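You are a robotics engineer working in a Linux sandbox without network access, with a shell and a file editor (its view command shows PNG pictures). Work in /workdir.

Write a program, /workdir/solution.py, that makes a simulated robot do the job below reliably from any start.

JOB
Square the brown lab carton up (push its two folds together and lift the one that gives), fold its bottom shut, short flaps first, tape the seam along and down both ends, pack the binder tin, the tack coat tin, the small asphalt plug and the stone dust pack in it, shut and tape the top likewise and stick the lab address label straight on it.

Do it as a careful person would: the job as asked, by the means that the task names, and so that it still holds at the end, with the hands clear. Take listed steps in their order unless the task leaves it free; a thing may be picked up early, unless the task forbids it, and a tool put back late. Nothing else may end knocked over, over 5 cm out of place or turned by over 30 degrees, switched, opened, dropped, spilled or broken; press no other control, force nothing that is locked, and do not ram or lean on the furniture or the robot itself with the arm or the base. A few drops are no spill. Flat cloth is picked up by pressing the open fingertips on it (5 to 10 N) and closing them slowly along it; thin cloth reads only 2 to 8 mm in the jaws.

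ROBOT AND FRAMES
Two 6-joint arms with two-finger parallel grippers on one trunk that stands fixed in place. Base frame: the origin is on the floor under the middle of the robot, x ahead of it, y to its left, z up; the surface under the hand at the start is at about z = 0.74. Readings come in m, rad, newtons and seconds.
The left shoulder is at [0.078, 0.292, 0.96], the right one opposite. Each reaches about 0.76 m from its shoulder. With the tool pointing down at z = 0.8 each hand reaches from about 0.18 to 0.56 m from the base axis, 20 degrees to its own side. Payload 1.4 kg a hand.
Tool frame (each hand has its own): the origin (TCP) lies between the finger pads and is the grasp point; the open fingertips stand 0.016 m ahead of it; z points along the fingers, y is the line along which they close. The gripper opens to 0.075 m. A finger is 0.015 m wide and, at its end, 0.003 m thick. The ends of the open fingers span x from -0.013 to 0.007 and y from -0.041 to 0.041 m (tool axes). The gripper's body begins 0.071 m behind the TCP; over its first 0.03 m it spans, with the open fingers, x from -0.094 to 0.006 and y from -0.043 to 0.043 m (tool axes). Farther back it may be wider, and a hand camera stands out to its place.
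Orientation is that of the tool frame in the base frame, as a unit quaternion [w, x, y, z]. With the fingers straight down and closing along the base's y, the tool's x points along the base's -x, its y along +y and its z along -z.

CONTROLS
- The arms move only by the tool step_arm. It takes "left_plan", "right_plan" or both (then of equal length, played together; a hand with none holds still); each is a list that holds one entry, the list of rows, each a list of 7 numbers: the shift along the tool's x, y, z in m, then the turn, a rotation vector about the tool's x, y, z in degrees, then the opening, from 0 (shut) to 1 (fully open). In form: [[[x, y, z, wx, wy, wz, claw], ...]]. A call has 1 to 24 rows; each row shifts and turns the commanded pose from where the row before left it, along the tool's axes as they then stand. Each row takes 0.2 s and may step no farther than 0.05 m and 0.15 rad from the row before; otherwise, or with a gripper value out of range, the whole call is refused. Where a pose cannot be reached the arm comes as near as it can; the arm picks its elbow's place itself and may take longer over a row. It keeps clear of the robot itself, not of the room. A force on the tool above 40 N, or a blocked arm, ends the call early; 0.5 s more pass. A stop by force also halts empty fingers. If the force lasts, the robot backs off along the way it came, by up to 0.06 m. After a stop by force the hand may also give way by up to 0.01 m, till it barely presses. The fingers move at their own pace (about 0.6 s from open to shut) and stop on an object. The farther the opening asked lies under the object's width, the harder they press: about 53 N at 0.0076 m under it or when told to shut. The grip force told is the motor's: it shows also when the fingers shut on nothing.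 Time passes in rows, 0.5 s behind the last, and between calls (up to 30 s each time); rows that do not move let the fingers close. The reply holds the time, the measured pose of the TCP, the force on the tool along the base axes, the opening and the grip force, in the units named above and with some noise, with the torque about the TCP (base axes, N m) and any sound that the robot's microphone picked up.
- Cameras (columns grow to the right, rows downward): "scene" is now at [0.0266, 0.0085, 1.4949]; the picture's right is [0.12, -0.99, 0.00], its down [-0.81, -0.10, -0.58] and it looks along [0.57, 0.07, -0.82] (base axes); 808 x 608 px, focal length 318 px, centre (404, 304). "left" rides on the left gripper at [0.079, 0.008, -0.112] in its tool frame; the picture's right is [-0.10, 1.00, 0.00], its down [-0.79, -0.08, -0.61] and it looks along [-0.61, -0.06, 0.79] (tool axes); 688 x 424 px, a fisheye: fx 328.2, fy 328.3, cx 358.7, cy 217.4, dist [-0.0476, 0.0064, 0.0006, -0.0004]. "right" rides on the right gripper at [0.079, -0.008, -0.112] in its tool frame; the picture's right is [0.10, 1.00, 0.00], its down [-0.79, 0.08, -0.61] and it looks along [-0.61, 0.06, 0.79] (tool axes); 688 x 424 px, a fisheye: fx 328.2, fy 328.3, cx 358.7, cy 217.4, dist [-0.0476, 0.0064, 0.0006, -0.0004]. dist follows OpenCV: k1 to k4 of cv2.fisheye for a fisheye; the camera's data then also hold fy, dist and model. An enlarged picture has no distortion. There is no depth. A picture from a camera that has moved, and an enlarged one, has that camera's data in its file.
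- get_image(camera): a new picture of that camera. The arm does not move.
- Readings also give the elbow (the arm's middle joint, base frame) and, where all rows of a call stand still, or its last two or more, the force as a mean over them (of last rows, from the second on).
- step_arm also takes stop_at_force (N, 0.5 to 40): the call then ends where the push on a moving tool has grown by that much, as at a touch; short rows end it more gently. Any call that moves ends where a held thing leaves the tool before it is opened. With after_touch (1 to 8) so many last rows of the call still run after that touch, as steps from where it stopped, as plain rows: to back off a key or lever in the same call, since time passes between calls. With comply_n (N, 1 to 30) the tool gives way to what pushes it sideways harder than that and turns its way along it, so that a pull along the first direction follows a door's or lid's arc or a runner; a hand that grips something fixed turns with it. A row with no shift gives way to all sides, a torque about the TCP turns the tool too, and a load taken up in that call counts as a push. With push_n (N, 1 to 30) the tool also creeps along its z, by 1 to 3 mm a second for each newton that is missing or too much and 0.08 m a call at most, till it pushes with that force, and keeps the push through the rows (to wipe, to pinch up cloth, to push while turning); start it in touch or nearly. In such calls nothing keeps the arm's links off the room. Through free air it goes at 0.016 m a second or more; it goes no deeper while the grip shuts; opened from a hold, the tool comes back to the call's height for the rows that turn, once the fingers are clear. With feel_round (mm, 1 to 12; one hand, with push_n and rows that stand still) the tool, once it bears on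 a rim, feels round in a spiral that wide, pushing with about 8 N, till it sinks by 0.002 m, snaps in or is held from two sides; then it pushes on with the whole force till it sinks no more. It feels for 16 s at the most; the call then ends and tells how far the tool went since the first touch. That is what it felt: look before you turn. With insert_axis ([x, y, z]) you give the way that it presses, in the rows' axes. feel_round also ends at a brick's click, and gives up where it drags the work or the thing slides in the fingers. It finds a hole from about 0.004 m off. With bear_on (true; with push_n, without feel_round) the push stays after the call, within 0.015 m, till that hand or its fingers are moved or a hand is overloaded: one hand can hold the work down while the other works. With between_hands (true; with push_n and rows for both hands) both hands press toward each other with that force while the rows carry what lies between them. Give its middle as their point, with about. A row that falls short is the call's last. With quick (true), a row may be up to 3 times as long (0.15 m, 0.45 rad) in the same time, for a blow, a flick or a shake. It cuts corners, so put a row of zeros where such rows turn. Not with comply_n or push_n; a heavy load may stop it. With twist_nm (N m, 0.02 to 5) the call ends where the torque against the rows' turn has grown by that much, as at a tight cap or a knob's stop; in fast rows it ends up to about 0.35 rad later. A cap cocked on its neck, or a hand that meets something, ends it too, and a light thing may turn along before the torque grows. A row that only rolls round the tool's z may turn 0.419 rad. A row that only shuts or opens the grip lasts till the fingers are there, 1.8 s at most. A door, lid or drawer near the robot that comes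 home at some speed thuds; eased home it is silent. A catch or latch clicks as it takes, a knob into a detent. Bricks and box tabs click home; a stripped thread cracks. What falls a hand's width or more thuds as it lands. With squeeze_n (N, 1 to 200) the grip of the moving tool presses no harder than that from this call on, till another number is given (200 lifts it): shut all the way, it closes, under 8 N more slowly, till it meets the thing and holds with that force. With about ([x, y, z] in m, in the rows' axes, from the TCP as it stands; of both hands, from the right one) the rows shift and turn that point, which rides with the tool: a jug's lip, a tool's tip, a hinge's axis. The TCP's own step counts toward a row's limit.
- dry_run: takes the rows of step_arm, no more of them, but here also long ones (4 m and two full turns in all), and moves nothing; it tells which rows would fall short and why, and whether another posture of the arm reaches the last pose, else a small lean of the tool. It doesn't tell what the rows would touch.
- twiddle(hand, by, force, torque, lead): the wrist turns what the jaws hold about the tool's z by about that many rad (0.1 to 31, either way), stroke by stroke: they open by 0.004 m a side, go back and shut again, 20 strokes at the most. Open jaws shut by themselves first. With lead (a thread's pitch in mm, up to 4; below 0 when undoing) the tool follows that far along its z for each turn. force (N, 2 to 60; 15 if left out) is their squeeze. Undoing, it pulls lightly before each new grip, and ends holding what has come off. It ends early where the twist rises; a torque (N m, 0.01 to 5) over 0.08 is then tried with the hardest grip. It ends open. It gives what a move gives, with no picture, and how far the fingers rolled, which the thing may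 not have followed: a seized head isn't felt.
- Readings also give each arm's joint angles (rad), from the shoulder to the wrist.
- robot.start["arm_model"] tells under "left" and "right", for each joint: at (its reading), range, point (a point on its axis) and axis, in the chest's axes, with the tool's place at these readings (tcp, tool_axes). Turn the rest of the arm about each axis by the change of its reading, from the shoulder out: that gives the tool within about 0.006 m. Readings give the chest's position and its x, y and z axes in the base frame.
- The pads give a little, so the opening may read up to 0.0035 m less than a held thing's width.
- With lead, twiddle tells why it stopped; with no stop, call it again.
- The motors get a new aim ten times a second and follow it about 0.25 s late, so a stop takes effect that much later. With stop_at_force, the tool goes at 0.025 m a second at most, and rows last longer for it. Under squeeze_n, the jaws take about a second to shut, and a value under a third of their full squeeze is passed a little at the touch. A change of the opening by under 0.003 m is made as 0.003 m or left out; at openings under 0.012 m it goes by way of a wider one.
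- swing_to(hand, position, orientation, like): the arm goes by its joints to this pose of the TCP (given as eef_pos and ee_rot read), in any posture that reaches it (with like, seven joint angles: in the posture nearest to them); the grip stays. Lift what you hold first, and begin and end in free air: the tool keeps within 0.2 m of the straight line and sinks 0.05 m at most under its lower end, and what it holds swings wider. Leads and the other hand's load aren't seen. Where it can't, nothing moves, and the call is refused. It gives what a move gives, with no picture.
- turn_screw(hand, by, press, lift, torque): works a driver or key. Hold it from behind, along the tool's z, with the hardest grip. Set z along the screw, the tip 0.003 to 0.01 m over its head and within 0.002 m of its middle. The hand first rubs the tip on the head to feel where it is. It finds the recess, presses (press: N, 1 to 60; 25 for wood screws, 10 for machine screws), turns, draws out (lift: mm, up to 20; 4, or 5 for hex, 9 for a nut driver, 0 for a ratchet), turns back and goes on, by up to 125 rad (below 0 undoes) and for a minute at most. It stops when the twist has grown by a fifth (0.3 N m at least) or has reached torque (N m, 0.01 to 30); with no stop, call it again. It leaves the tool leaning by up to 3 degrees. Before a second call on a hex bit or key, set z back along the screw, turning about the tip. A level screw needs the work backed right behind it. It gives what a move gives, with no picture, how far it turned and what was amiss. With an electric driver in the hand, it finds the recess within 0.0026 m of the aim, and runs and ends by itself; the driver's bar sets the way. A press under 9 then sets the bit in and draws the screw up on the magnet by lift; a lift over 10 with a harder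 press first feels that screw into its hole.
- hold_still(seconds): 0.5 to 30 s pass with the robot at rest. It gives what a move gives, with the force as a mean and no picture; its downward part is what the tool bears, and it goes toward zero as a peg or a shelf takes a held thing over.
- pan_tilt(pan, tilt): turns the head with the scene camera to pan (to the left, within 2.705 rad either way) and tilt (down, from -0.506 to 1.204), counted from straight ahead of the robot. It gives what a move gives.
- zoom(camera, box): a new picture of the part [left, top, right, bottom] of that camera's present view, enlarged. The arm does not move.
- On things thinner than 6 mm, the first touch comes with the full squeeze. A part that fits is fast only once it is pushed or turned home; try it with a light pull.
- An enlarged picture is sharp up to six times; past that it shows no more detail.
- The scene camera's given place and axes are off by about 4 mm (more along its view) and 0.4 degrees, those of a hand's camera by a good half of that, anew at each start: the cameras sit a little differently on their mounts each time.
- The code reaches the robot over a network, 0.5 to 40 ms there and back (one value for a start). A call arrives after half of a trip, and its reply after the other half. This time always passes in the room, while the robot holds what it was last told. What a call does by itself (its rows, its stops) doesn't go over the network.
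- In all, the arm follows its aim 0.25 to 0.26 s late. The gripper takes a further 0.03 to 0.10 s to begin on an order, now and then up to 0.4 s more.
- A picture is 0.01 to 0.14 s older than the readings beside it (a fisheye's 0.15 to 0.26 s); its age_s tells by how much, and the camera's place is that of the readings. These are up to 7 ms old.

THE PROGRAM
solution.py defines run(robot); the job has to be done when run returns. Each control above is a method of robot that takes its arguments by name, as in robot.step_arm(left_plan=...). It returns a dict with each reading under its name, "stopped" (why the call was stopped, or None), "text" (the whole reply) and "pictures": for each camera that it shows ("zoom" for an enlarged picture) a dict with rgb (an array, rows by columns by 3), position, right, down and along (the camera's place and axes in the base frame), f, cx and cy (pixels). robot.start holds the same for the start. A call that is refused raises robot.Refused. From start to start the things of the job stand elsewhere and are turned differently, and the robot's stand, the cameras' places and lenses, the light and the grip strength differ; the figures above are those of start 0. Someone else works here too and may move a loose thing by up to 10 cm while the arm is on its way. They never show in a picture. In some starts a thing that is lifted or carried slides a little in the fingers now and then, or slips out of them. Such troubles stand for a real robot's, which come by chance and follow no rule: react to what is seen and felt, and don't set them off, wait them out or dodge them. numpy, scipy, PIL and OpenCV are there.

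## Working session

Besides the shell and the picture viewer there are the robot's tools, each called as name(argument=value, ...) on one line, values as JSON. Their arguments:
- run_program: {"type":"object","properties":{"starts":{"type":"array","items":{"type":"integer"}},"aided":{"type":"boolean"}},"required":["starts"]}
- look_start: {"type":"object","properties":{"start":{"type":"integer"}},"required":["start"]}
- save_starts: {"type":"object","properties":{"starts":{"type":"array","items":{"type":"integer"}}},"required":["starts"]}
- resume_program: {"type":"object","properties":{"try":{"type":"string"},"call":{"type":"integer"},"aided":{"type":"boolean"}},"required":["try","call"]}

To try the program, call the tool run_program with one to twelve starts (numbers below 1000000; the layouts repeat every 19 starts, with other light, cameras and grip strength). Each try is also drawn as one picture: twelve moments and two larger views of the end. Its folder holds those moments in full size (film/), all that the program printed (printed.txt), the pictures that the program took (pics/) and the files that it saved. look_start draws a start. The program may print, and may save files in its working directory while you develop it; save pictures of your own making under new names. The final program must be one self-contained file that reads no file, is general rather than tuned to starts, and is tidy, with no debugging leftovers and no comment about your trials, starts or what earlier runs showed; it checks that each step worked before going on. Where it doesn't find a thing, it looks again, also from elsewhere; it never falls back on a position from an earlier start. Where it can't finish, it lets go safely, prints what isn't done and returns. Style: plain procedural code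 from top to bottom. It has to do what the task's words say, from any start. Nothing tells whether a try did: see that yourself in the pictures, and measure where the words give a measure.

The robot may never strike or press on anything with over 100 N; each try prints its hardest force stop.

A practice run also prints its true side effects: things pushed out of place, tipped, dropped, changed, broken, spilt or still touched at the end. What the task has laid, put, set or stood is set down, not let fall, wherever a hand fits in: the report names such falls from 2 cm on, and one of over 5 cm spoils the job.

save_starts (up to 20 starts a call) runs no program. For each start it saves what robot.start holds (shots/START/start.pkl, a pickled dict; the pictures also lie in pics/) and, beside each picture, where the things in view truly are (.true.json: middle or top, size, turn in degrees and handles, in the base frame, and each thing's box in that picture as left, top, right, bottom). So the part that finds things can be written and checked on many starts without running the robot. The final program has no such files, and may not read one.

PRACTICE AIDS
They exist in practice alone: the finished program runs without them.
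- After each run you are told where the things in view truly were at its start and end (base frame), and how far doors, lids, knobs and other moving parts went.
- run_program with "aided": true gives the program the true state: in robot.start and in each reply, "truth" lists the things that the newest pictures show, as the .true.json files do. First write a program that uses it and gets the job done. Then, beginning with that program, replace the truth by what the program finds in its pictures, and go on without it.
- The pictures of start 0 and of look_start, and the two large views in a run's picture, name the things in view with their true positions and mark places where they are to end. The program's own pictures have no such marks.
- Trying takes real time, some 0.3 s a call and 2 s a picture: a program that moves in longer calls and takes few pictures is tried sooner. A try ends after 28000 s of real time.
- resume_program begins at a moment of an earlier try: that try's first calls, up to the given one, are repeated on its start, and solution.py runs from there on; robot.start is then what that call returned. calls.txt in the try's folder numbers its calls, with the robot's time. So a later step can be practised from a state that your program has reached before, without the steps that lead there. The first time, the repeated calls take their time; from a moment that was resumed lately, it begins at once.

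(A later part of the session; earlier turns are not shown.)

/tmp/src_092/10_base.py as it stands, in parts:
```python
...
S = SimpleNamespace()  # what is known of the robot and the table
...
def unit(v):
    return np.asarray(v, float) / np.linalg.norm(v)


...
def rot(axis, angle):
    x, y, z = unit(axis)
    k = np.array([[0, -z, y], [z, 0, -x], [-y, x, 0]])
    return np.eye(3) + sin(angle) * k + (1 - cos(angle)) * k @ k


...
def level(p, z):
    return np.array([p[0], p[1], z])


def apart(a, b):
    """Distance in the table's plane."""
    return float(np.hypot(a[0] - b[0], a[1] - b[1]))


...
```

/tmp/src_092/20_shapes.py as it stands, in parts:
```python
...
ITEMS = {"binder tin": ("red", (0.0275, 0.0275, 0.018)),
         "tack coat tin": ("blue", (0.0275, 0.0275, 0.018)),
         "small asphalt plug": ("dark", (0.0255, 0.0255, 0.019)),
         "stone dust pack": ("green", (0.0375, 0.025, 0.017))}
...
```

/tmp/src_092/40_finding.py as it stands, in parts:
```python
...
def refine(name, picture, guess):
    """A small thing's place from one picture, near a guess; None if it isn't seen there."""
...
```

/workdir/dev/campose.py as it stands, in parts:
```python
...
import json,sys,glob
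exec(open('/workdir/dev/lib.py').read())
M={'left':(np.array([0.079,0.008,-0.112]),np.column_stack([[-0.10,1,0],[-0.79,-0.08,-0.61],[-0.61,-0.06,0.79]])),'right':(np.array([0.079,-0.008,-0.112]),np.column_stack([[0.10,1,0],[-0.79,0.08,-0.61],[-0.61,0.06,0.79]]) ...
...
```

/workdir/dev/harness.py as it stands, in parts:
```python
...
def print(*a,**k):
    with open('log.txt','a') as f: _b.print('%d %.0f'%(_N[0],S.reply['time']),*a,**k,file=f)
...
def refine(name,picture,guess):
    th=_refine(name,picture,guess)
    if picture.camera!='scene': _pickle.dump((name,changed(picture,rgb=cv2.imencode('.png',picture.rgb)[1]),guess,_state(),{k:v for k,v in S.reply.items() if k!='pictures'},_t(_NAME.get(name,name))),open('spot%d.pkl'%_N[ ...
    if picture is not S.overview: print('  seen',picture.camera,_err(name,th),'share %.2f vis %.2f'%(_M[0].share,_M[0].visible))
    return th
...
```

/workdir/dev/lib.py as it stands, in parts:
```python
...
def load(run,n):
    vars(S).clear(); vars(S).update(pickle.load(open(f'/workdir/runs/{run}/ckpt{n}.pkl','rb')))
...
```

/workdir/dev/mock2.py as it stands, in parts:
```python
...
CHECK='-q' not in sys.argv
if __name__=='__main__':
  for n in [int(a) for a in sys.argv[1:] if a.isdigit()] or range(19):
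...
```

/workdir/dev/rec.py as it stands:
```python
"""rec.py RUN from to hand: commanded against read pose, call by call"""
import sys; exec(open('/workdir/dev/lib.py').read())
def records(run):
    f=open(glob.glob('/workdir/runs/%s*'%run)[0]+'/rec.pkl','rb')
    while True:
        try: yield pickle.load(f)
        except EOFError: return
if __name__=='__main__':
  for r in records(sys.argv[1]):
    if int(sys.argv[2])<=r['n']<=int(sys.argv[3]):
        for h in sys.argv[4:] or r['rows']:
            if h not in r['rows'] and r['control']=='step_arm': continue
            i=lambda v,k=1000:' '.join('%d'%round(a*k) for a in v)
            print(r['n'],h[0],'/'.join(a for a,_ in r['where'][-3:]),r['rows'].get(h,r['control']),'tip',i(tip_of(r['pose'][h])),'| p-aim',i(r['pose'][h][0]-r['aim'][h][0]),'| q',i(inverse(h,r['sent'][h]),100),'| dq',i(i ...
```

View /tmp/s.png

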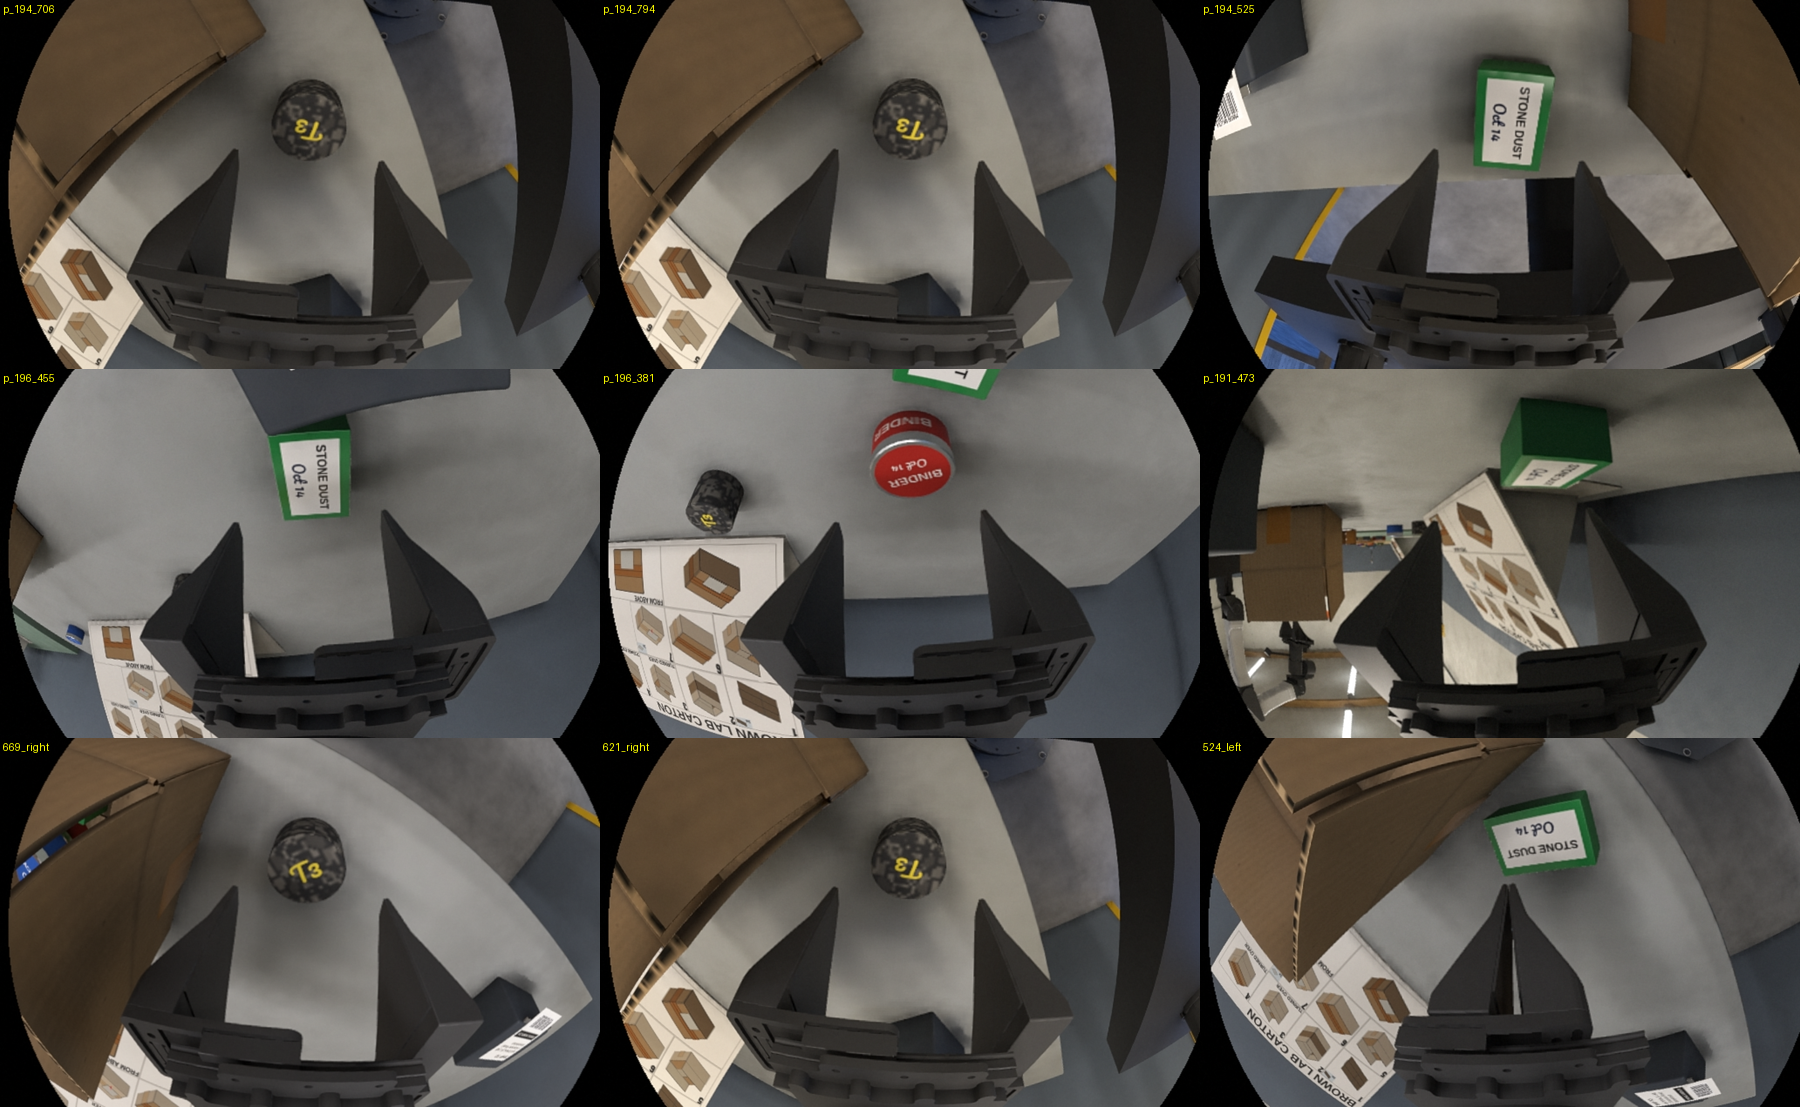

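```bash
cd /workdir; sed -n 76,178p src/30_pictures.py; sed -n 1,150p src/40_finding.py
```

```text
    view.grey = table_colour(picture)
    return view


def table_colour(picture):
    """The colour of the bare table in this picture, against which all other colours are judged."""
    grid = np.stack(np.meshgrid(np.arange(0.28, 0.75, 0.005), np.arange(-0.6, 0.6, 0.005), [TABLE]), -1)[:, :, 0]
    pixels = sample(picture, picture.rgb, grid).reshape(-1, 3).astype(float)
    pixels = pixels[(pixels.min(1) > 0.72 * pixels.max(1)) & (pixels.mean(1) > 85) & (pixels.mean(1) < 200)]
    if len(pixels) > 150:
        S.grey[picture.camera] = np.median(pixels, 0)
    return S.grey[picture.camera]


def ramp(values, low, high):
    return np.clip((values - low) / (high - low), 0, 1)


def likeness(rgb, grey, colour):
    """For each pixel, from 0 to 1, how well it fits a named colour."""
    logs = np.log(cv2.GaussianBlur(rgb.astype(np.float32), (0, 0), 1.0) + 4) - np.log(np.float32(grey) + 4)
    red, yellow, light = logs[..., 0] - logs[..., 1], logs[..., 1] - logs[..., 2], logs.mean(-1)
    warm, plain = red + yellow, ramp(np.abs(red) + np.abs(yellow), 0.4, 0.2)
    if colour == "card":
        return ramp(warm, 0.1, 0.4) * ramp(yellow - 0.4 * red, -0.05, 0.05) * ramp(light, -2.2, -1.8)
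    if colour == "bare card":
        return ramp(warm, 0.1, 0.4) * ramp(warm, 0.9, 0.7) * ramp(light, -1.6, -1.2)
    if colour == "gun":
        return ramp(warm, 0.4, 0.8)
    if colour == "red":
        return ramp(red - yellow, 0.15, 0.5)
    if colour == "orange":
        return ramp(yellow, 0.4, 0.55) * ramp(red, 0.25, 0.35)
    if colour == "blue":
        return ramp(-warm, 0.2, 0.6) * ramp(-yellow, 0.05, 0.2)
    if colour == "green":
        return ramp(yellow - red, 0.15, 0.55) * ramp(-red, 0.05, 0.25)
    if colour == "dark":
        return ramp(light, -0.3, -0.6) * ramp(np.abs(warm), 0.7, 0.4)
    if colour == "white":
        return ramp(light, 0.05, 0.25) * plain
    return ramp(light, -0.5, -0.3) * ramp(np.abs(red) + np.abs(yellow), 0.16, 0.1)


def outline(picture, clouds, paints=repeat(1)):
    """The mask of the pixels that convex clouds of points cover; a paint of 0 rubs out what lies behind."""
    mask = np.zeros(picture.rgb.shape[:2], np.uint8)
    for cloud, paint in zip(clouds, paints):
        cloud = cloud[(cloud - picture.position) @ picture.R[:, 2] > 0.01]
        if len(cloud) > 2:
            pixels = np.clip(project(picture, cloud), -4000, 4000) * 16
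            cv2.fillConvexPoly(mask, cv2.convexHull(pixels.astype(np.int32)), paint, shift=4)
    return mask


def hidden(picture, names=()):
    """The mask of the pixels that the robot, the named things or the picture's border take up."""
    clouds = [np.array([[x, y, 0.86] for x in np.linspace(-0.1, 0.152, 8) for y in np.linspace(-0.4, 0.4, 9)])]
    for hand in SIDE:
        p, R = pose(hand)
        blocks = hand_blocks(width(hand))
        own = picture.camera == hand
        clouds += [p + block @ R.T for block in (blocks[:3] if own else blocks)]
        if S.held[hand] and S.held[hand].name in names:
            clouds.append(p + S.held[hand].skin @ R.T)
        if not own:
            joints = chain(hand, inverse(hand, (p, R)))[1]
            clouds += [np.vstack([joints[k] + 0.04 * BOX_CORNERS, joints[k + 1] + 0.035 * BOX_CORNERS]) for k in (1, 2, 3)]
    clouds += [corners(a) for name in names if name in S.things for a in shape(name, S.things[name])]
    mask = outline(picture, clouds) | (picture.rgb.max(-1) == 0)
    return cv2.dilate(mask, np.ones((7, 7), np.uint8))


def match(view, colour, parts_for, start, steps, ignore=(), paints=repeat(1)):
    """Fit the outline of a shape to the pixels of a colour. Gives the shape's numbers, a score, the share
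    of it that is visible, and the shares of its visible part and of a band round it that have the colour."""
    seen = 1 - hidden(view, ignore)
    gain = (2 * likeness(view.rgb, view.grey, colour) - 1) * seen

    def mask(numbers):
        return outline(view, [corners(a) for a in parts_for(numbers)], paints)

    def score(numbers):
        return cv2.sumElems(cv2.copyTo(gain, mask(numbers)))[0]

    best, steps = np.array(start, float), np.diag(steps)
    steps = steps[steps.any(1)]
    top = score(best)
    for scale in (1, 0.5, 0.25, 0.12, 0.06, 0.03):
        for _ in range(12):
            before = top
            for step in np.vstack([steps, -steps]) * scale:
                value = score(best + step)
                if value > top:
                    best, top = best + step, value
            if top == before:
                break
    inside = mask(best)
    band = (cv2.dilate(inside, np.ones((31, 31), np.uint8)) - inside) & seen
    share, around = (0.5 + 0.5 * gain[region > 0].sum() / max(int(region.sum()), 1) for region in (inside & seen, band))
    return SimpleNamespace(numbers=best, score=top, visible=(inside & seen).sum() / max(int(inside.sum()), 1), share=share, around=around)


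# ---------------------------------------------------------------- finding the things

def patch(centre, half, round_=False):
    return part(centre, np.eye(3), half, round_)


def look(colour, z, radius, parts, paints=(1,)):
    """A thing's colour, the height and radius to look at, and its parts that have the colour (1) or hide it (0)."""
    return SimpleNamespace(colour=colour, z=z, radius=radius, parts=parts, paints=paints)


TIN = [patch(-0.005 * Z, (0.0268, 0.0268, 0.013), True), patch(0.013 * Z, (0.0275, 0.0275, 0.005), True),
       patch(0.018 * Z, (0.0245, 0.0245, 0), True)]
LOOKS = {"gun": look("red", GUN_Z, 0.2, [patch((-0.089, -0.018, 0), (0.062, 0.0098, 0.0148)),
                                         patch(GUN_HUB + 0.0265 * Z, (0.036, 0.036, 0), True)], (1, 1)),
         "label": look("white", LABEL_Z, 0.11, [patch(0 * Z, (*LABEL / 2, 0))]),
         "binder tin": look("red", 0.758, 0.08, TIN, (1, 0, 1)),
         "tack coat tin": look("blue", 0.758, 0.08, TIN, (1, 0, 1)),
         "small asphalt plug": look("dark", 0.759, 0.08, [patch(0 * Z, ITEMS["small asphalt plug"][1], True)]),
         PACK: look("green", 0.757, 0.09, [patch(0 * Z, ITEMS[PACK][1]), patch(0.017 * Z, (0.028, 0.0185, 0))], (1, 0))}
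MAP_STEP = 0.003


def table_map(picture, colour, z, ignore=()):
    """A colour's likeness seen from straight above, and the place of each cell."""
    grid = np.stack(np.meshgrid(np.arange(0.08, 1.1, MAP_STEP), np.arange(-0.9, 0.9, MAP_STEP), [z]), -1)[:, :, 0]
    image = likeness(picture.rgb, table_colour(picture), colour) * (1 - hidden(picture, ignore))
    return sample(picture, image, grid), grid


def on_table(places):
    front, back, right, left = S.table
    x, y = places[..., 0], places[..., 1]
    return (x > front) & (x < back - 0.03) & (y > right + 0.03) & (y < left - 0.03)


def blob(picture, colour, z, radius, ignore=()):
    """The place on the table where a colour best fills a disc and not the ring round it."""
    values, grid = table_map(picture, colour, z, ignore)
    reach = int(1.6 * radius / MAP_STEP)
    distance = np.hypot(*(np.indices((2 * reach + 1,) * 2) - reach)) * MAP_STEP
    disc, ring = distance < radius, (distance > 1.25 * radius) & (distance < 1.6 * radius)
    response = cv2.filter2D(values, -1, np.float32(disc / disc.sum() - ring / ring.sum())) * on_table(grid)
    return grid[np.unravel_index(response.argmax(), response.shape)]


def find_table(picture):
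    """Front, back, right and left edge. The robot's plate may hide the front one."""
    values, grid = table_map(picture, "table", TABLE)
    xs, ys = grid[0, :, 0], grid[:, 0, 1]
    depth, span = int(0.7 / MAP_STEP), int(1.4 / MAP_STEP)
    across = np.convolve(values[:, (xs > 0.35) & (xs < 0.75)].mean(1) - 0.3, np.ones(span), "valid")
    right = ys[across.argmax()]
    profile = values[(ys > right + 0.03) & (ys < right + 1.37)].mean(0)
    drop = np.convolve(profile, np.r_[-np.ones(6), np.ones(6)], "same")
    back = xs[depth:][drop[depth:-6].argmax()]
    return np.array([back - 0.7, back, right, right + 1.4])


def find_poster(picture):
    """The instruction sheet that leans at the back of the table."""
    view = aimed(picture, np.array([S.table[0] + 0.53, S.table[2:].mean(), TABLE + 0.12]), 0.42, 600)
    white = likeness(view.rgb, view.grey, "white") * (1 - hidden(view))
    shapes = cv2.findContours(np.uint8(white > 0.5), cv2.RETR_EXTERNAL, cv2.CHAIN_APPROX_SIMPLE)[0]
    inner = [cv2.convexHull(a) for a in shapes if a.min() > 0]
    if not inner:
        raise Trouble("the instruction sheet is not in view")
    view.rgb[:] = view.grey
    cv2.fillConvexPoly(view.rgb, max(inner, key=cv2.contourArea), (1.4 * view.grey).clip(0, 255).tolist())

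    def sheet(n):
        return SimpleNamespace(at=n[:2], yaw=n[2], lean=POSTER_LEAN)

    fit = match(view, "white", lambda n: shape("poster", sheet(n)), [S.table[0] + 0.46, S.table[2:].mean(), 0], [0.03, 0.03, 3])
    if fit.share < 0.85:
        raise Trouble("the instruction sheet is not in view")
    return sheet(fit.numbers)


def refine(name, picture, guess):
    """A small thing's place from one picture, near a guess; None if it isn't seen there."""
    looks = LOOKS[name]
    view = aimed(picture, level(guess.at, looks.z), looks.radius, 300)
    others = [other for other in S.things if other != name and other != "poster" and (name, other) != ("label", "feeder")]
    away = 0.018 * toward(heading(view.R[:, 2]))[:2]
    turns = {"gun": (0, -35, 35), "label": (0, -30, 30), PACK: range(0, 180, 30)}.get(name)
    pivot = GUN_HUB * (name == "gun")

    def thing(n):
        return SimpleNamespace(at=n[:2] - (rot(Z, n[2]) @ pivot)[:2], yaw=n[2])

    def parts_for(n):
        return placed(looks.parts, level(thing(n).at, looks.z), rot(Z, n[2]))

    middle = guess.at[:2] + (rot(Z, guess.yaw) @ pivot)[:2]
    starts = [(*middle, guess.yaw + turn) for turn in turns] if turns else [(*middle + k * away, guess.yaw) for k in (0, -1, 1)]
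    fit = max((match(view, looks.colour, parts_for, start, [0.012, 0.012, 8 * bool(turns)], others, looks.paints)
               for start in starts), key=lambda fit: fit.score)
    if name == "gun" and picture.camera == "scene" and fit.visible < 0.55:
        fit.numbers[2] = guess.yaw  # the handle is hidden, and the hub doesn't tell the turn
    shows = fit.visible > (0.2 if name == "gun" or fit.share > 0.88 else 0.45)
    stands_out = fit.share > (0.55 if name == "label" else 0.65) and fit.around < 0.75
    return thing(fit.numbers) if shows and stands_out and on_table(fit.numbers) else None


def search(name, picture):
    """A first guess of a small thing's place from a picture of the whole table."""
    colour, z = LOOKS[name].colour, LOOKS[name].z
    others = [other for other in S.things if other != name and (name, other) != ("label", "feeder")]
    if name == "label":
        return SimpleNamespace(at=blob(picture, colour, z, 0.048, others), yaw=0.0)
    if name != "gun":
        return SimpleNamespace(at=blob(picture, colour, z, 0.035 if name == PACK else 0.028, others), yaw=0.0)
    hub = blob(picture, "gun", GUN_Z, 0.054, others)
    yaws, scores = np.arange(-180, 180, 2.0), 0
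    for paint, ends in (("red", ([-0.15, -0.018, 0], [-0.04, -0.018, 0])), ("orange", ([0.105, -0.008, 0], [0.135, -0.03, 0]))):
        points = np.array([hub + (np.linspace(*ends, 12) - GUN_HUB) @ rot(Z, yaw).T for yaw in yaws])
        scores += sample(picture, likeness(picture.rgb, table_colour(picture), paint), points).mean(1)
    yaw = yaws[scores.argmax()]
    return SimpleNamespace(at=hub - rot(Z, yaw) @ GUN_HUB, yaw=yaw)


def note(name, thing):
    if name == "label":
        thing.yaw = (thing.yaw + 90) % 180 - 90
        S.things["feeder"] = changed(thing, at=thing.at + 0.026 * toward(thing.yaw)[:2])
    S.things[name] = thing
    return thing


def seen_from_head(name, guess):
    for _ in range(3):
        thing = refine(name, close_up(level(guess.at, LOOKS[name].z), LOOKS[name].radius), guess)
        if not thing or apart(thing.at, guess.at) < 0.02:
            return thing
        guess = thing
    return None


def seen_from_hands(name):
    """Search the table with the hands' cameras, first near where the thing was."""
    regions = [np.array([x, side * y, TABLE]) for side, (x, y) in product((1, -1), ((0.55, 0.42), (0.55, 0.15), (0.35, 0.52)))]
    if name in S.things:
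        regions = sorted(regions + [level(S.things[name].at, TABLE)], key=lambda region: apart(region, S.things[name].at))
    for region in regions:
        hand = nearer_hand(region)
        stop = next(viewpoints(hand, region, unit([-0.3, 0.2 * SIDE[hand], 1]), 0.28, 0.38), None)
        if stop:
            park(OTHER[hand])
            travel({hand: stop})
```

```bash
cd /workdir; python3 dev/rec.py 093_start194 524 540 right | cut -c1-230; sed -n '/^525 /,/^540 /p' runs/093_start194/log.txt | cut -c1-200; grep -n "not gripped" -B3 runs/091_start183/log.txt | cut -c1-200; ls runs/*/spot*.pkl | wc -l; ls dev
```

```text
524 r take/spot/wait hold_still tip 301 99 825 | p-aim 1 1 3 | q 113 80 127 107 -3 -190 | dq 0 0 -1 0 0 0 | F 0 1 1 w75 
526 r take_item/take/move 3 tip 301 100 795 | p-aim 0 0 3 | q 113 85 131 98 -3 -190 | dq 0 -1 0 1 0 0 | F -2 -4 1 w75 right joints allow a turn about the tool's z of: [4.014, 0.0]
528 r take/settle/move 1 tip 301 101 792 | p-aim 0 1 4 | q 113 85 131 98 -3 -190 | dq 0 -1 -1 1 0 0 | F 0 0 0 w75 right joints allow a turn about the tool's z of: [4.014, 0.0]
530 r take/shift/move 7 tip 299 102 752 | p-aim -1 2 4 | q 113 92 136 86 -3 -190 | dq 0 -1 0 1 0 1 | F 0 -2 2 w75 right joints allow a turn about the tool's z of: [4.014, 0.0]
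532 r take/settle/move 1 tip 301 100 751 | p-aim -1 2 3 | q 112 92 136 86 -3 -191 | dq 0 -1 0 0 0 1 | F 0 0 1 w75 right joints allow a turn about the tool's z of: [4.014, 0.0]
534 r take_item/take/grip 4 tip 301 98 748 | p-aim -1 0 0 | q 112 92 136 86 -3 -191 | dq 0 0 0 0 0 0 | F 0 -1 0 w0 right joints allow a turn about the tool's z of: [4.014, 0.0]
536 r take_item/take/wait hold_still tip 302 98 748 | p-aim -1 0 0 | q 112 92 136 86 -3 -191 | dq 0 0 0 0 0 0 | F -1 -2 0 w0 
537 r take_item/take/grip 4 tip 302 98 748 | p-aim -1 0 0 | q 112 92 136 86 -3 -191 | dq 0 0 0 0 0 0 | F -1 1 1 w75 right joints allow a turn about the tool's z of: [4.014, 0.0]
539 r _run_code/withdraw/move 9 tip 301 96 824 | p-aim -1 -2 -5 | q 112 80 124 110 -3 -191 | dq 0 1 1 -1 0 0 | F -1 -2 -2 w75 right joints allow a turn about the tool's z of: [4.014, 0.0]
540 r withdraw/park/travel 24 tip 373 -408 1025 | p-aim 169 113 -10 | q -99 -14 167 127 -2 -5 | dq 75 27 -23 3 -1 -67 | F 6 0 3 w75 right joints allow a turn about the tool's z of: [2.967, -1.222]
525 888   seen right stone dust pack err [3.3 2. ] 1.0 share 0.82 vis 1.00
527 889     take 1258  r tip [0.301 0.1   0.795] off [0. 0. 3.] F [-2. -4.  1.] w 0.075 | [ 0.385 -0.122  0.792] -90.4 wall 88 bot 90,90,-,90 top 1,0,0,0 eard: ripripsnap
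529 890     take 1259  r tip [0.301 0.101 0.792] off [-0.  1.  4.] F [0. 0. 0.] w 0.075 | [ 0.385 -0.122  0.792] -90.4 wall 88 bot 90,90,-,90 top 1,-,0,0 eard: ripripsnap
531 892     take 1260  r tip [0.299 0.102 0.752] off [-1.  2.  4.] F [-0. -2.  2.] w 0.075 | [ 0.385 -0.122  0.792] -90.4 wall 88 bot 90,90,-,90 top 1,-,0,0 eard: ripripsnap
533 892     take 1261  r tip [0.301 0.1   0.751] off [-1.  2.  3.] F [-0.  0.  1.] w 0.075 | [ 0.385 -0.122  0.792] -90.4 wall 88 bot 90,90,-,90 top 1,-,0,0 eard: ripripsnap
535 898     take 1262  r tip [0.301 0.098 0.748] off [-1.  0.  0.] F [-0. -1.  0.] w 0.000 | [ 0.385 -0.122  0.792] -90.4 wall 88 bot 90,90,-,90 top 1,-,0,0 eard: ripripsnap
538 902     take 1265  r tip [0.302 0.098 0.748] off [-1.  0.  0.] F [-1.  1.  1.] w 0.075 | [ 0.385 -0.122  0.792] -90.4 wall 88 bot 90,90,-,90 top 1,-,0,0 eard: ripripsnap
538 902 pack: the stone dust pack was not gripped
544 913   seen scene stone dust pack err [1.9 0.3] 1.5 share 0.83 vis 1.00
545 913   carton upright [ 0.386 -0.122] -88.9 fold 90.0 share 0.93 err [ 0.4 -0. ] 2.1 wall 88 bot -,-,-,- top -,0,0,-
545 913   choose put the carton (0.39 -0.12 -90) 37
547 913   seen scene stone dust pack err [1.9 0.3] 1.2 share 0.83 vis 1.00
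547 913   choose put the stone dust pack down (0.30 0.10 -42) 11
550 919   seen left stone dust pack err [3.4 1. ] -0.5 share 0.84 vis 0.93
552 921     take 1258  l tip [0.359 0.081 0.795] off [-2.  1. -1.] F [-2.  1.  3.] w 0.075 | [ 0.385 -0.122  0.792] -91.0 wall 88 bot 90,90,90,90 top 1,-,0,0 eard: ripripsnap
554 922     take 1260  l tip [0.375 0.074 0.764] off [-1.  1. -0.] F [-2.  1.  2.] w 0.075 | [ 0.385 -0.122  0.792] -91.0 wall 88 bot 90,90,90,90 top 1,-,0,0 eard: ripripsnap
556 926     take 1262  l tip [0.376 0.073 0.765] off [-0. -1.  1.] F [-1.  1.  0.] w 0.051 | [ 0.385 -0.122  0.792] -91.0 wall 88 bot 90,90,90,90 top 1,-,0,0 eard: ripripsnap
559 929     lift 1272  l tip [0.36  0.08  0.792] off [-0.  1. -3.] F [ 3. -1. -4.] w 0.050 sto [0.358 0.08  0.784] y161.0 t1 | [ 0.385 -0.122  0.792] -91.0 wall 88 bot 90,90,90,90 top 1,-,0,0 eard: ri
570 942   seen scene stone dust pack err [ 2.1 -0.5] 0.4 share 0.85 vis 1.00
571 942   carton upright [ 0.387 -0.122] -88.9 fold 90.0 share 0.92 err [ 1.4 -0. ] 2.1 wall 88 bot -,-,-,- top -,0,0,-
575 951   seen right stone dust pack err [2.9 2.4] 0.4 share 0.83 vis 1.00
577 953     take 1258  r tip [0.307 0.098 0.797] off [0. 1. 5.] F [-0. -2.  1.] w 0.075 | [ 0.385 -0.122  0.792] -91.0 wall 88 bot 90,90,90,90 top 1,-,0,0 eard: ripripsnap
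579 953     take 1259  r tip [0.307 0.097 0.791] off [0. 1. 3.] F [-4. -7.  1.] w 0.075 | [ 0.385 -0.122  0.792] -91.0 wall 88 bot 90,90,90,90 top 1,-,0,0 eard: ripripsnap
581 956     take 1260  r tip [0.305 0.099 0.751] off [-1.  2.  4.] F [ 4.  8. -2.] w 0.075 | [ 0.385 -0.122  0.792] -91.0 wall 88 bot 90,90,90,90 top 1,-,0,0 eard: ripripsnap
583 956     take 1261  r tip [0.307 0.097 0.749] off [-1.  2.  1.] F [0. 0. 0.] w 0.075 | [ 0.385 -0.122  0.792] -91.0 wall 88 bot 90,90,90,90 top 1,-,0,0 eard: ripripsnap
585 957     take 1261  r tip [0.305 0.095 0.748] off [-2. -0. -3.] F [ 4.  7. -1.] w 0.075 | [ 0.385 -0.122  0.792] -91.0 wall 88 bot 90,90,90,90 top 1,-,0,0 eard: ripripsnap
587 958     take 1261  r tip [0.307 0.097 0.752] off [-2. -1. -3.] F [ 3.  3. -1.] w 0.075 | [ 0.385 -0.122  0.792] -91.0 wall 88 bot 90,90,90,90 top 1,-,0,0 eard: ripripsnap
589 961     take 1262  r tip [0.308 0.096 0.755] off [-1. -1. -0.] F [ 1.  3. -0.] w 0.053 | [ 0.385 -0.122  0.792] -91.0 wall 88 bot 90,90,90,90 top 1,-,0,0 eard: ripripsnap
592 964     lift 1272  r tip [0.306 0.095 0.786] off [-0. -2. -6.] F [-1. -2. -3.] w 0.052 sto [0.303 0.095 0.788] y136.0 t1 | [ 0.385 -0.122  0.792] -91.0 wall 88 bot 90,90,90,90 top 1,-,0,0 eard: ri
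607 990   carton upright [ 0.386 -0.123] -88.9 fold 90.0 share 0.93 err [ 1.7 -0.5] 1.5 wall 88 bot 90,-,90,90 top 1,0,0,0
607 990 == step 16 pack the tack coat tin cpu 47
609 990   carton upright [ 0.387 -0.123] -88.9 fold 90.0 share 0.93 err [ 1.4 -0.5] 2.1 wall 88 bot -,-,-,- top -,0,0,-
609 990   choose put the carton (0.39 -0.12 -90) 116
611 990   seen scene tack coat tin err [0.2 2.3]  share 0.93 vis 1.00
611 990   choose put the tack coat tin down (0.45 -0.38 1) 12
614 996   seen right tack coat tin err [-5.2  1. ]  share 0.89 vis 1.00
616 997     take 1258  r tip [ 0.675 -0.437  0.793] off [-1.  1.  1.] F [-6.  1.  1.] w 0.075 | [ 0.386 -0.122  0.792] -91.0 wall 88 bot -,90,-,90 top -,0,-,0 eard: ripripsnap
618 999     take 1260  r tip [ 0.69  -0.439  0.759] off [0. 1. 2.] F [-3.  0.  0.] w 0.075 | [ 0.386 -0.122  0.792] -91.0 wall 88 bot -,90,-,90 top -,0,-,0 eard: ripripsnap
620 1000     take 1261  r tip [ 0.691 -0.441  0.759] off [1. 1. 4.] F [-9.  2.  2.] w 0.075 | [ 0.386 -0.122  0.792] -91.0 wall 88 bot -,90,-,90 top -,0,-,0 eard: ripripsnap
622 1001     take 1261  r tip [ 0.69  -0.441  0.757] off [2. 1. 4.] F [ 9. -1. -1.] w 0.075 | [ 0.386 -0.122  0.792] -91.0 wall 88 bot -,90,-,90 top -,0,-,0 eard: ripripsnap
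624 1004     take 1262  r tip [ 0.688 -0.441  0.753] off [0. 1. 1.] F [-2. -0.  0.] w 0.054 | [ 0.386 -0.122  0.792] -91.0 wall 88 bot -,90,-,90 top -,0,-,0 eard: ripripsnap
627 1007     lift 1272  r tip [ 0.677 -0.439  0.788] off [ 1. -1. -3.] F [-8.  2. -2.] w 0.054 tac [ 0.67  -0.436  0.794] y27.0 t0 | [ 0.386 -0.122  0.792] -91.0 wall 88 bot -,90,-,90 top -,0,-,0 eard
637 1019   seen scene tack coat tin err [1.5 1.5]  share 0.93 vis 1.00
638 1019   carton upright [ 0.386 -0.122] -88.9 fold 90.0 share 0.93 err [ 0.4 -0. ] 2.1 wall 88 bot -,-,-,- top -,0,0,-
641 1023   seen right tack coat tin err [-0.1 -0.2]  share 0.94 vis 1.00
643 1025     take 1258  r tip [ 0.456 -0.38   0.795] off [1. 1. 3.] F [-1. -1.  2.] w 0.075 | [ 0.385 -0.122  0.792] -91.0 wall 88 bot 90,90,90,90 top -,0,0,0 eard: ripripsnap
645 1026     take 1259  r tip [ 0.455 -0.38   0.792] off [2. 2. 3.] F [ 0. -0.  1.] w 0.075 | [ 0.385 -0.122  0.792] -91.0 wall 88 bot 90,90,90,90 top -,0,0,0 eard: ripripsnap
647 1028     take 1260  r tip [ 0.455 -0.381  0.753] off [2. 1. 4.] F [ 0. -0.  0.] w 0.075 | [ 0.385 -0.122  0.792] -91.0 wall 88 bot 90,90,90,90 top -,0,0,0 eard: ripripsnap
649 1030     take 1262  r tip [ 0.454 -0.381  0.751] off [1. 1. 2.] F [ 3. -0.  0.] w 0.054 | [ 0.385 -0.122  0.792] -91.0 wall 88 bot 90,90,90,90 top -,0,0,0 eard: ripripsnap
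652 1034     lift 1272  r tip [ 0.454 -0.381  0.789] off [-1. -0. -3.] F [ 3. -1. -2.] w 0.054 tac [ 0.456 -0.381  0.795] y28.0 t0 | [ 0.385 -0.122  0.792] -91.0 wall 88 bot 90,90,90,90 top -,0,0,0 ea
671 1063   carton upright [ 0.387 -0.122] -88.9 fold 90.0 share 0.90 err [ 2.6 -0.1] 1.5 wall 88 bot 90,-,90,90 top 1,0,0,0
671 1063 == step 17 pack the small asphalt plug cpu 49
673 1063   carton upright [ 0.386 -0.123] -88.9 fold 90.0 share 0.90 err [ 0.4 -0.5] 2.1 wall 88 bot -,-,-,- top -,0,0,-
673 1063   choose put the carton (0.39 -0.12 -90) 116
675 1063   seen scene small asphalt plug err [-1.1  0.3]  share 0.86 vis 1.00
675 1063   choose put the small asphalt plug down (0.30 0.08 -48) 9
678 1070   seen left small asphalt plug err [-5.7  8.5]  share 0.94 vis 1.00
680 1072     take 1258  l tip [0.611 0.052 0.793] off [-2. -1.  2.] F [-8.  3.  1.] w 0.075 | [ 0.385 -0.122  0.792] -91.0 wall 88 bot 90,90,90,90 top 1,-,0,0 eard: ripripsnap
682 1072     take 1259  l tip [0.614 0.053 0.791] off [-1. -2.  1.] F [-4.  1.  0.] w 0.075 | [ 0.385 -0.122  0.792] -91.0 wall 88 bot 90,90,-,90 top 1,-,0,0 eard: ripripsnap
684 1074     take 1260  l tip [0.626 0.048 0.756] off [-2. -1.  1.] F [-9.  4.  1.] w 0.075 | [ 0.385 -0.122  0.792] -90.4 wall 88 bot 90,90,-,90 top 1,0,0,0 eard: ripripsnap
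686 1078     take 1262  l tip [0.629 0.047 0.757] off [ 0. -2.  2.] F [-4.  1.  0.] w 0.050 | [ 0.385 -0.122  0.792] -90.4 wall 88 bot 90,90,-,90 top 1,0,-,0 eard: ripripsnap
689 1081     lift 1272  l tip [0.611 0.054 0.782] off [-3.  1. -9.] F [ 4. -2. -4.] w 0.050 sma [0.599 0.058 0.784] y10.0 t1 | [ 0.385 -0.122  0.792] -90.4 wall 88 bot 90,90,-,90 top 1,0,0,0 eard: rip
701 1098   seen scene small asphalt plug err [ 1.5 -0.3]  share 0.82 vis 1.00
702 1098   carton upright [ 0.387 -0.123] -88.9 fold 90.0 share 0.91 err [ 1.4 -0.5] 2.1 wall 88 bot -,-,-,- top -,0,0,-
706 1114   seen right small asphalt plug err [24.5 -5.6]  share 0.91 vis 1.00
708 1116     take 1258  r tip [0.323 0.068 0.794] off [-3.  0.  2.] F [ -8. -11.   0.] w 0.075 | [ 0.385 -0.122  0.792] -90.4 wall 88 bot 90,90,-,90 top 1,0,0,0 eard: ripripsnap
710 1116     take 1259  r tip [0.325 0.066 0.791] off [-3. -0.  1.] F [-4. -6. -0.] w 0.075 | [ 0.385 -0.122  0.792] -90.4 wall 88 bot 90,90,-,90 top 1,-,0,0 eard: ripripsnap
712 1118     take 1260  r tip [0.326 0.07  0.777] off [-2.  3. 28.] F [ 5.  6. 10.] w 0.075 | [ 0.385 -0.122  0.792] -90.4 wall 88 bot 90,90,-,90 top 1,-,0,0 eard: ripripsnap
714 1119     take 1261  r tip [0.324 0.07  0.776] off [-3.  5. 51.] F [ 1.  2. 16.] w 0.075 | [ 0.385 -0.122  0.792] -90.4 wall 88 bot 90,90,-,90 top 1,-,0,0 eard: ripripsnap
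716 1120     take 1261  r tip [0.325 0.07  0.775] off [-3.  8. 74.] F [-4. -4. 23.] w 0.075 | [ 0.385 -0.122  0.792] -90.4 wall 88 bot 90,90,-,90 top 1,-,1,0 eard: ripripsnap
718 1121     take 1261  r tip [0.324 0.07  0.773] off [-4. 10. 95.] F [-2. -4. 30.] w 0.075 | [ 0.385 -0.122  0.792] -90.7 wall 88 bot 90,90,-,90 top 1,-,1,0 eard: ripripsnap
719 1123   !! stopped stopped in row 2 (right hand): the arm was blocked (hand on something outside); the commanded pose is now the measured one
721 1124   !! at [('take', 1261), ('settle', 608), ('move', 581)] ('left', array([0.203, 0.524, 1.035]), [0.9, 0.2, 0.4]) ('right', array([0.316, 0.064, 0.778]), [2.4, 5.8, -0.6])
722 1124 pack: the move was stopped: stopped in row 2 (right hand): the arm was blocked (hand on something outside); the commanded pose is now the measured one
728 1134   seen scene small asphalt plug err [1.4 0.1]  share 0.82 vis 1.00
729 1134   carton upright [ 0.388 -0.123] -88.9 fold 90.0 share 0.91 err [ 2.4 -0.5] 2.1 wall 88 bot -,-,-,- top -,0,1,-
729 1134   choose put the carton (0.39 -0.12 -90) 39
731 1134   seen scene small asphalt plug err [1.5 0.2]  share 0.82 vis 1.00
732 1134   carton upright [ 0.389 -0.123] -89.5 fold 90.0 share 0.91 err [ 2.8 -0.5] 1.5 wall 88 bot -,-,-,- top -,0,1,-
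736 1151   seen right small asphalt plug err [25.5 -4.4]  share 0.90 vis 1.00
738 1152     take 1258  r tip [0.323 0.069 0.794] off [-2.  0.  2.] F [-3. -4.  0.] w 0.075 | [ 0.386 -0.122  0.792] -90.9 wall 88 bot 90,90,-,90 top 1,0,1,0 eard: ripripsnap
740 1153     take 1259  r tip [0.326 0.07  0.792] off [-2.  1.  3.] F [4. 8. 0.] w 0.075 | [ 0.386 -0.122  0.792] -90.9 wall 88 bot 90,90,-,90 top 1,0,1,0 eard: ripripsnap
742 1155     take 1260  r tip [0.326 0.071 0.777] off [-1.  3. 28.] F [3. 3. 8.] w 0.075 | [ 0.386 -0.122  0.792] -90.9 wall 88 bot 90,90,-,90 top 1,0,1,0 eard: ripripsnap
744 1156     take 1261  r tip [0.326 0.072 0.776] off [-1.  6. 52.] F [-2. -3. 18.] w 0.075 | [ 0.386 -0.122  0.792] -90.9 wall 88 bot 90,90,-,90 top 1,0,1,0 eard: ripripsnap
746 1157     take 1261  r tip [0.325 0.072 0.775] off [-1.  9. 74.] F [-3. -5. 25.] w 0.075 | [ 0.386 -0.122  0.792] -90.9 wall 88 bot 90,90,-,90 top 1,0,1,0 eard: ripripsnap
748 1158     take 1261  r tip [0.324 0.072 0.773] off [-2. 12. 95.] F [-2. -6. 29.] w 0.075 | [ 0.386 -0.122  0.792] -90.9 wall 88 bot 90,90,-,90 top 1,0,1,0 eard: ripripsnap
749 1159   !! stopped stopped in row 2 (right hand): the arm was blocked (hand on something outside); the commanded pose is now the measured one
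751 1161   !! at [('take', 1261), ('settle', 608), ('move', 581)] ('left', array([0.203, 0.524, 1.035]), [-0.1, -0.2, 0.2]) ('right', array([0.318, 0.067, 0.778]), [8.6, 12.6, -0.1])
752 1161 pack: the move was stopped: stopped in row 2 (right hand): the arm was blocked (hand on something outside); the commanded pose is now the measured one
758 1170   seen scene small asphalt plug err [ 0.5 -0.7]  share 0.82 vis 1.00
759 1170   carton upright [ 0.388 -0.123] -89.8 fold 90.0 share 0.91 err [ 1.9 -0.5] 1.2 wall 88 bot -,-,-,- top -,0,1,-
759 1170   choose put the carton (0.39 -0.12 -90) 39
761 1170   seen scene small asphalt plug err [ 0.7 -0.7]  share 0.82 vis 1.00
762 1170   carton upright [ 0.389 -0.123] -88.9 fold 90.0 share 0.91 err [ 2.8 -0.5] 2.1 wall 88 bot -,-,-,- top -,0,1,-
766 1187   seen right small asphalt plug err [24.2 -5.1]  share 0.90 vis 1.00
768 1188     take 1258  r tip [0.322 0.069 0.793] off [-2.  0.  1.] F [-5. -6. -0.] w 0.075 | [ 0.386 -0.122  0.792] -90.9 wall 88 bot 90,90,-,90 top 1,0,1,0 eard: ripripsnap
770 1190     take 1260  r tip [0.323 0.072 0.777] off [-1.  3. 25.] F [5. 5. 9.] w 0.075 | [ 0.386 -0.122  0.792] -90.9 wall 88 bot 90,90,-,90 top 1,0,1,0 eard: ripripsnap
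772 1191     take 1261  r tip [0.322 0.072 0.776] off [-2.  6. 49.] F [ 3.  3. 16.] w 0.075 | [ 0.386 -0.122  0.792] -90.9 wall 88 bot 90,90,-,90 top 1,0,1,0 eard: ripripsnap
774 1192     take 1261  r tip [0.322 0.072 0.774] off [-3.  9. 72.] F [-4. -6. 24.] w 0.075 | [ 0.386 -0.122  0.792] -90.9 wall 88 bot 90,90,-,90 top 1,0,1,0 eard: ripripsnap
776 1193     take 1261  r tip [0.321 0.073 0.773] off [-6. 12. 93.] F [-1. -3. 30.] w 0.075 | [ 0.386 -0.122  0.792] -90.9 wall 88 bot 90,90,-,90 top 1,0,1,0 eard: ripripsnap
777 1195   !! stopped stopped in row 2 (right hand): the arm was blocked (hand on something outside); the commanded pose is now the measured one
779 1196   !! at [('take', 1261), ('settle', 608), ('move', 581)] ('left', array([0.203, 0.524, 1.035]), [0.0, -0.1, -0.2]) ('right', array([0.321, 0.073, 0.778]), [-8.5, -12.4, 0.2])
780 1196 pack: the move was stopped: stopped in row 2 (right hand): the arm was blocked (hand on something outside); the commanded pose is now the measured one
786 1206   seen scene small asphalt plug err [ 1.5 -0.4]  share 0.82 vis 1.00
787 1206   carton upright [ 0.388 -0.123] -88.9 fold 90.0 share 0.91 err [ 1.9 -0.5] 2.1 wall 88 bot -,-,-,- top -,0,1,-
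787 1206   choose put the carton (0.39 -0.12 -90) 39
789 1206   seen scene small asphalt plug err [ 1.3 -0.3]  share 0.82 vis 1.00
790 1206   carton upright [ 0.388 -0.123] -89.5 fold 90.0 share 0.91 err [ 2.4 -0.5] 1.5 wall 88 bot -,-,-,- top -,0,1,-
794 1223   seen right small asphalt plug err [11.9 -0.3]  share 0.88 vis 1.00
796 1224     take 1258  r tip [0.308 0.075 0.794] off [-2.  1.  2.] F [ -7. -11.   0.] w 0.075 | [ 0.386 -0.122  0.792] -90.9 wall 88 bot 90,90,-,90 top 1,0,1,0 eard: ripripsnap
798 1225     take 1259  r tip [0.311 0.073 0.792] off [-2.  0.  2.] F [ -7. -11.   0.] w 0.075 | [ 0.386 -0.122  0.792] -90.9 wall 88 bot 90,90,-,90 top 1,0,1,0 eard: ripripsnap
800 1227     take 1260  r tip [0.312 0.075 0.754] off [-1.  2.  4.] F [ 1. -0.  1.] w 0.075 | [ 0.386 -0.122  0.792] -90.9 wall 88 bot 90,90,-,90 top 1,0,1,0 eard: ripripsnap
802 1228     take 1261  r tip [0.311 0.073 0.751] off [-1.  2.  3.] F [0. 0. 0.] w 0.075 | [ 0.386 -0.122  0.792] -90.9 wall 88 bot 90,90,-,90 top 1,0,1,0 eard: ripripsnap
804 1228     take 1261  r tip [0.312 0.071 0.751] off [ 0. -0.  2.] F [-7. -9.  0.] w 0.075 | [ 0.386 -0.122  0.792] -90.9 wall 88 bot 90,90,-,90 top 1,0,1,0 eard: ripripsnap
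806 1229     take 1261  r tip [0.311 0.073 0.748] off [ 1. -1. -2.] F [ 7.  9. -2.] w 0.075 | [ 0.386 -0.122  0.792] -90.9 wall 88 bot 90,90,-,90 top 1,0,1,0 eard: ripripsnap
808 1230     take 1261  r tip [0.309 0.072 0.749] off [-0. -2. -5.] F [-1. -1. -0.] w 0.075 | [ 0.386 -0.122  0.792] -90.9 wall 88 bot 90,90,-,90 top 1,0,1,0 eard: ripripsnap
810 1233     take 1262  r tip [0.308 0.075 0.754] off [-1.  0. -0.] F [ 1. -1.  0.] w 0.050 | [ 0.386 -0.122  0.792] -90.9 wall 88 bot 90,90,-,90 top 1,0,1,0 eard: ripripsnap
813 1236     lift 1272  r tip [0.309 0.072 0.785] off [-2. -1. -7.] F [-0. -1. -3.] w 0.050 sma [0.304 0.069 0.79 ] y-39.0 t0 | [ 0.386 -0.122  0.792] -90.9 wall 88 bot 90,90,-,90 top 1,0,1,0 eard: ri
826 1260   carton upright [ 0.388 -0.123] -89.3 fold 90.0 share 0.90 err [ 2.6 -0.5] 1.5 wall 88 bot 90,90,-,90 top 1,0,1,0
826 1260 == end
827 1260 (array([ 0.386, -0.122,  0.792]), np.float64(-90.98829379605677), 'wall 88 bot -,-,-,- top -,0,1,-')
108-440 760   seen scene stone dust pack err [ 1.8 -0. ] 0.4 share 0.85 vis 1.00
109-441 760   carton upright [ 0.387 -0.121] -89.9 fold 90.0 share 0.94 err [ 2.9 -0.9] 1.3 wall 88 bot -,-,-,- top -,0,1,-
110-445 768   seen right stone dust pack err [ 1.8 -0. ] -0.1 share 0.82 vis 1.00
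111:453 782 pack: the stone dust pack was not gripped
211
__pycache__
base0.py
build.sh
campose.py
carve.py
e1.py
e10.py
e11.py
e12.py
e13.py
e14.py
e15.py
e16.py
e17.py
e18.py
e19.py
e2.py
e20.py
e21.py
e22.py
e23.py
e24.py
e25.py
e26.py
e27.py
e28.py
e29.py
e3.py
e30.py
e31.py
e32.py
e33.py
e34.py
e35.py
e36.py
e37.py
e38.py
e4.py
e5.py
e6.py
e7.py
e8.py
e9.py
errs.py
harness.py
kin.py
layouts.py
lib.py
log.py
mock.py
mock2.py
mock_stubs.py
mockall.sh
pic.py
rec.py
rect.py
ring.py
roller.py
search_far.py
search_tape.py
sheet.py
sub.py
t1.py
t10.py
t11.py
t12.py
t13.py
t14.py
t15.py
t16.py
t17.py
t18.py
t19.py
t2.py
t20.py
t21.py
t22.py
t23.py
t24.py
t3.py
t4.py
t5.py
t6.py
t7.py
t8.py
t9.py
tables.pkl
tailcheck.py
use.sh
vis.py
vox0.npy
vox1.npy
x1.py
x2.py
x3.py
```

```bash
cd /workdir; cat > dev/spots.py <<'E'
"""hand-camera fits of the items on all saved views, against the truth"""
exec(open('/workdir/dev/lib.py').read())
def views(names):
    for f in sorted(glob.glob('/workdir/runs/*/spot*.pkl')):
        name,pic,guess,state,reply,t=pickle.load(open(f,'rb'))
        if name not in names or not t: continue
        vars(S).clear(); vars(S).update(state); S.reply=reply; pic.rgb=cv2.imdecode(pic.rgb,1)
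        a,d=getattr(S,'gauge',(0,np.zeros(2))); true=(rot(Z,a)@np.array(t['centre'])+[*d,0])[:2]
        yield f,name,pic,guess,true,t
_match=match; _MS=[]
def match(*a,**k):
    _MS.append(_match(*a,**k)); return _MS[-1]
if __name__=='__main__':
  for name in sys.argv[1:]:
    for f,name,pic,guess,true,t in views([n for n in ITEMS if name in n]):
        _MS.clear(); th=refine(name,pic,guess); m=max(_MS,key=lambda m:m.score); s=unit(level(true,0.758)-pic.position); aw=unit(s[:2]); e=(m.numbers[:2]-true)*1000
        print(f[14:-4].replace('start','').replace('spot',''),name[:4],pic.camera[0],'down %.2f'%-s[2],'along %.0f side %.0f'%(e@aw,aw[0]*e[1]-aw[1]*e[0]),'share %.2f vis %.2f'%(m.share,m.visible),'guess %.0f'%(1000*apart(guess.at,true)),'' if th else 'NONE')
E
python3 dev/spots.py plug
```

```text
091_173/144 smal l down 0.81 along -2 side 3 share 0.92 vis 1.00 guess 1 
091_173/521 smal l down 0.92 along -1 side 3 share 0.89 vis 1.00 guess 3 
091_173/546 smal r down 0.92 along 0 side -1 share 0.85 vis 1.00 guess 1 
091_175/562 smal l down 0.54 along -9 side 3 share 0.94 vis 1.00 guess 1 
091_175/584 smal r down 0.92 along 4 side -27 share 0.90 vis 1.00 guess 1 
091_175/598 smal r down 0.92 along 4 side -13 share 0.88 vis 1.00 guess 1 
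091_176/124 smal r down 0.81 along 0 side -0 share 0.87 vis 1.00 guess 2 
091_176/592 smal r down 0.92 along 1 side -1 share 0.78 vis 1.00 guess 5 
091_177/544 smal l down 0.54 along -7 side 3 share 0.93 vis 1.00 guess 2 
091_177/569 smal r down 0.93 along 5 side 1 share 0.83 vis 1.00 guess 2 
091_180/492 smal r down 0.53 along -4 side -2 share 0.89 vis 1.00 guess 3 
091_180/513 smal r down 0.93 along 2 side -5 share 0.79 vis 1.00 guess 2 
091_181/120 smal r down 0.82 along -2 side -1 share 0.85 vis 1.00 guess 3 
091_181/533 smal r down 0.92 along 1 side 1 share 0.85 vis 1.00 guess 4 
091_182/515 smal r down 0.54 along -2 side -2 share 0.88 vis 1.00 guess 3 
091_182/537 smal r down 0.92 along 1 side -0 share 0.81 vis 1.00 guess 3 
091_183/547 smal l down 0.81 along -0 side 2 share 0.88 vis 1.00 guess 2 
091_183/569 smal r down 0.92 along 1 side -2 share 0.88 vis 1.00 guess 1 
091_184/501 smal l down 0.92 along 1 side 2 share 0.89 vis 1.00 guess 2 
091_184/526 smal r down 0.92 along 2 side -2 share 0.91 vis 1.00 guess 1 
091_186/522 smal r down 0.72 along 1 side -8 share 0.79 vis 1.00 guess 3 
091_186/543 smal r down 0.92 along -3 side -8 share 0.72 vis 1.00 guess 2 
091_187/507 smal r down 0.54 along -3 side -2 share 0.88 vis 1.00 guess 3 
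091_187/531 smal r down 0.93 along 1 side 0 share 0.75 vis 1.00 guess 2 
091_189/517 smal r down 0.80 along -3 side -2 share 0.83 vis 1.00 guess 4 
091_189/539 smal r down 0.91 along -3 side -1 share 0.81 vis 1.00 guess 3 
093_194/678 smal l down 0.54 along -9 side 5 share 0.94 vis 1.00 guess 1 
093_194/706 smal r down 0.92 along 6 side -24 share 0.91 vis 1.00 guess 2 
093_194/736 smal r down 0.92 along 8 side -25 share 0.90 vis 1.00 guess 1 
093_194/766 smal r down 0.92 along 7 side -24 share 0.90 vis 1.00 guess 1 
093_194/794 smal r down 0.92 along 5 side -11 share 0.88 vis 1.00 guess 1 
093_196/614 smal l down 0.54 along -11 side 4 share 0.92 vis 1.00 guess 3 
093_196/643 smal r down 0.92 along 2 side 3 share 0.88 vis 1.00 guess 2 
```

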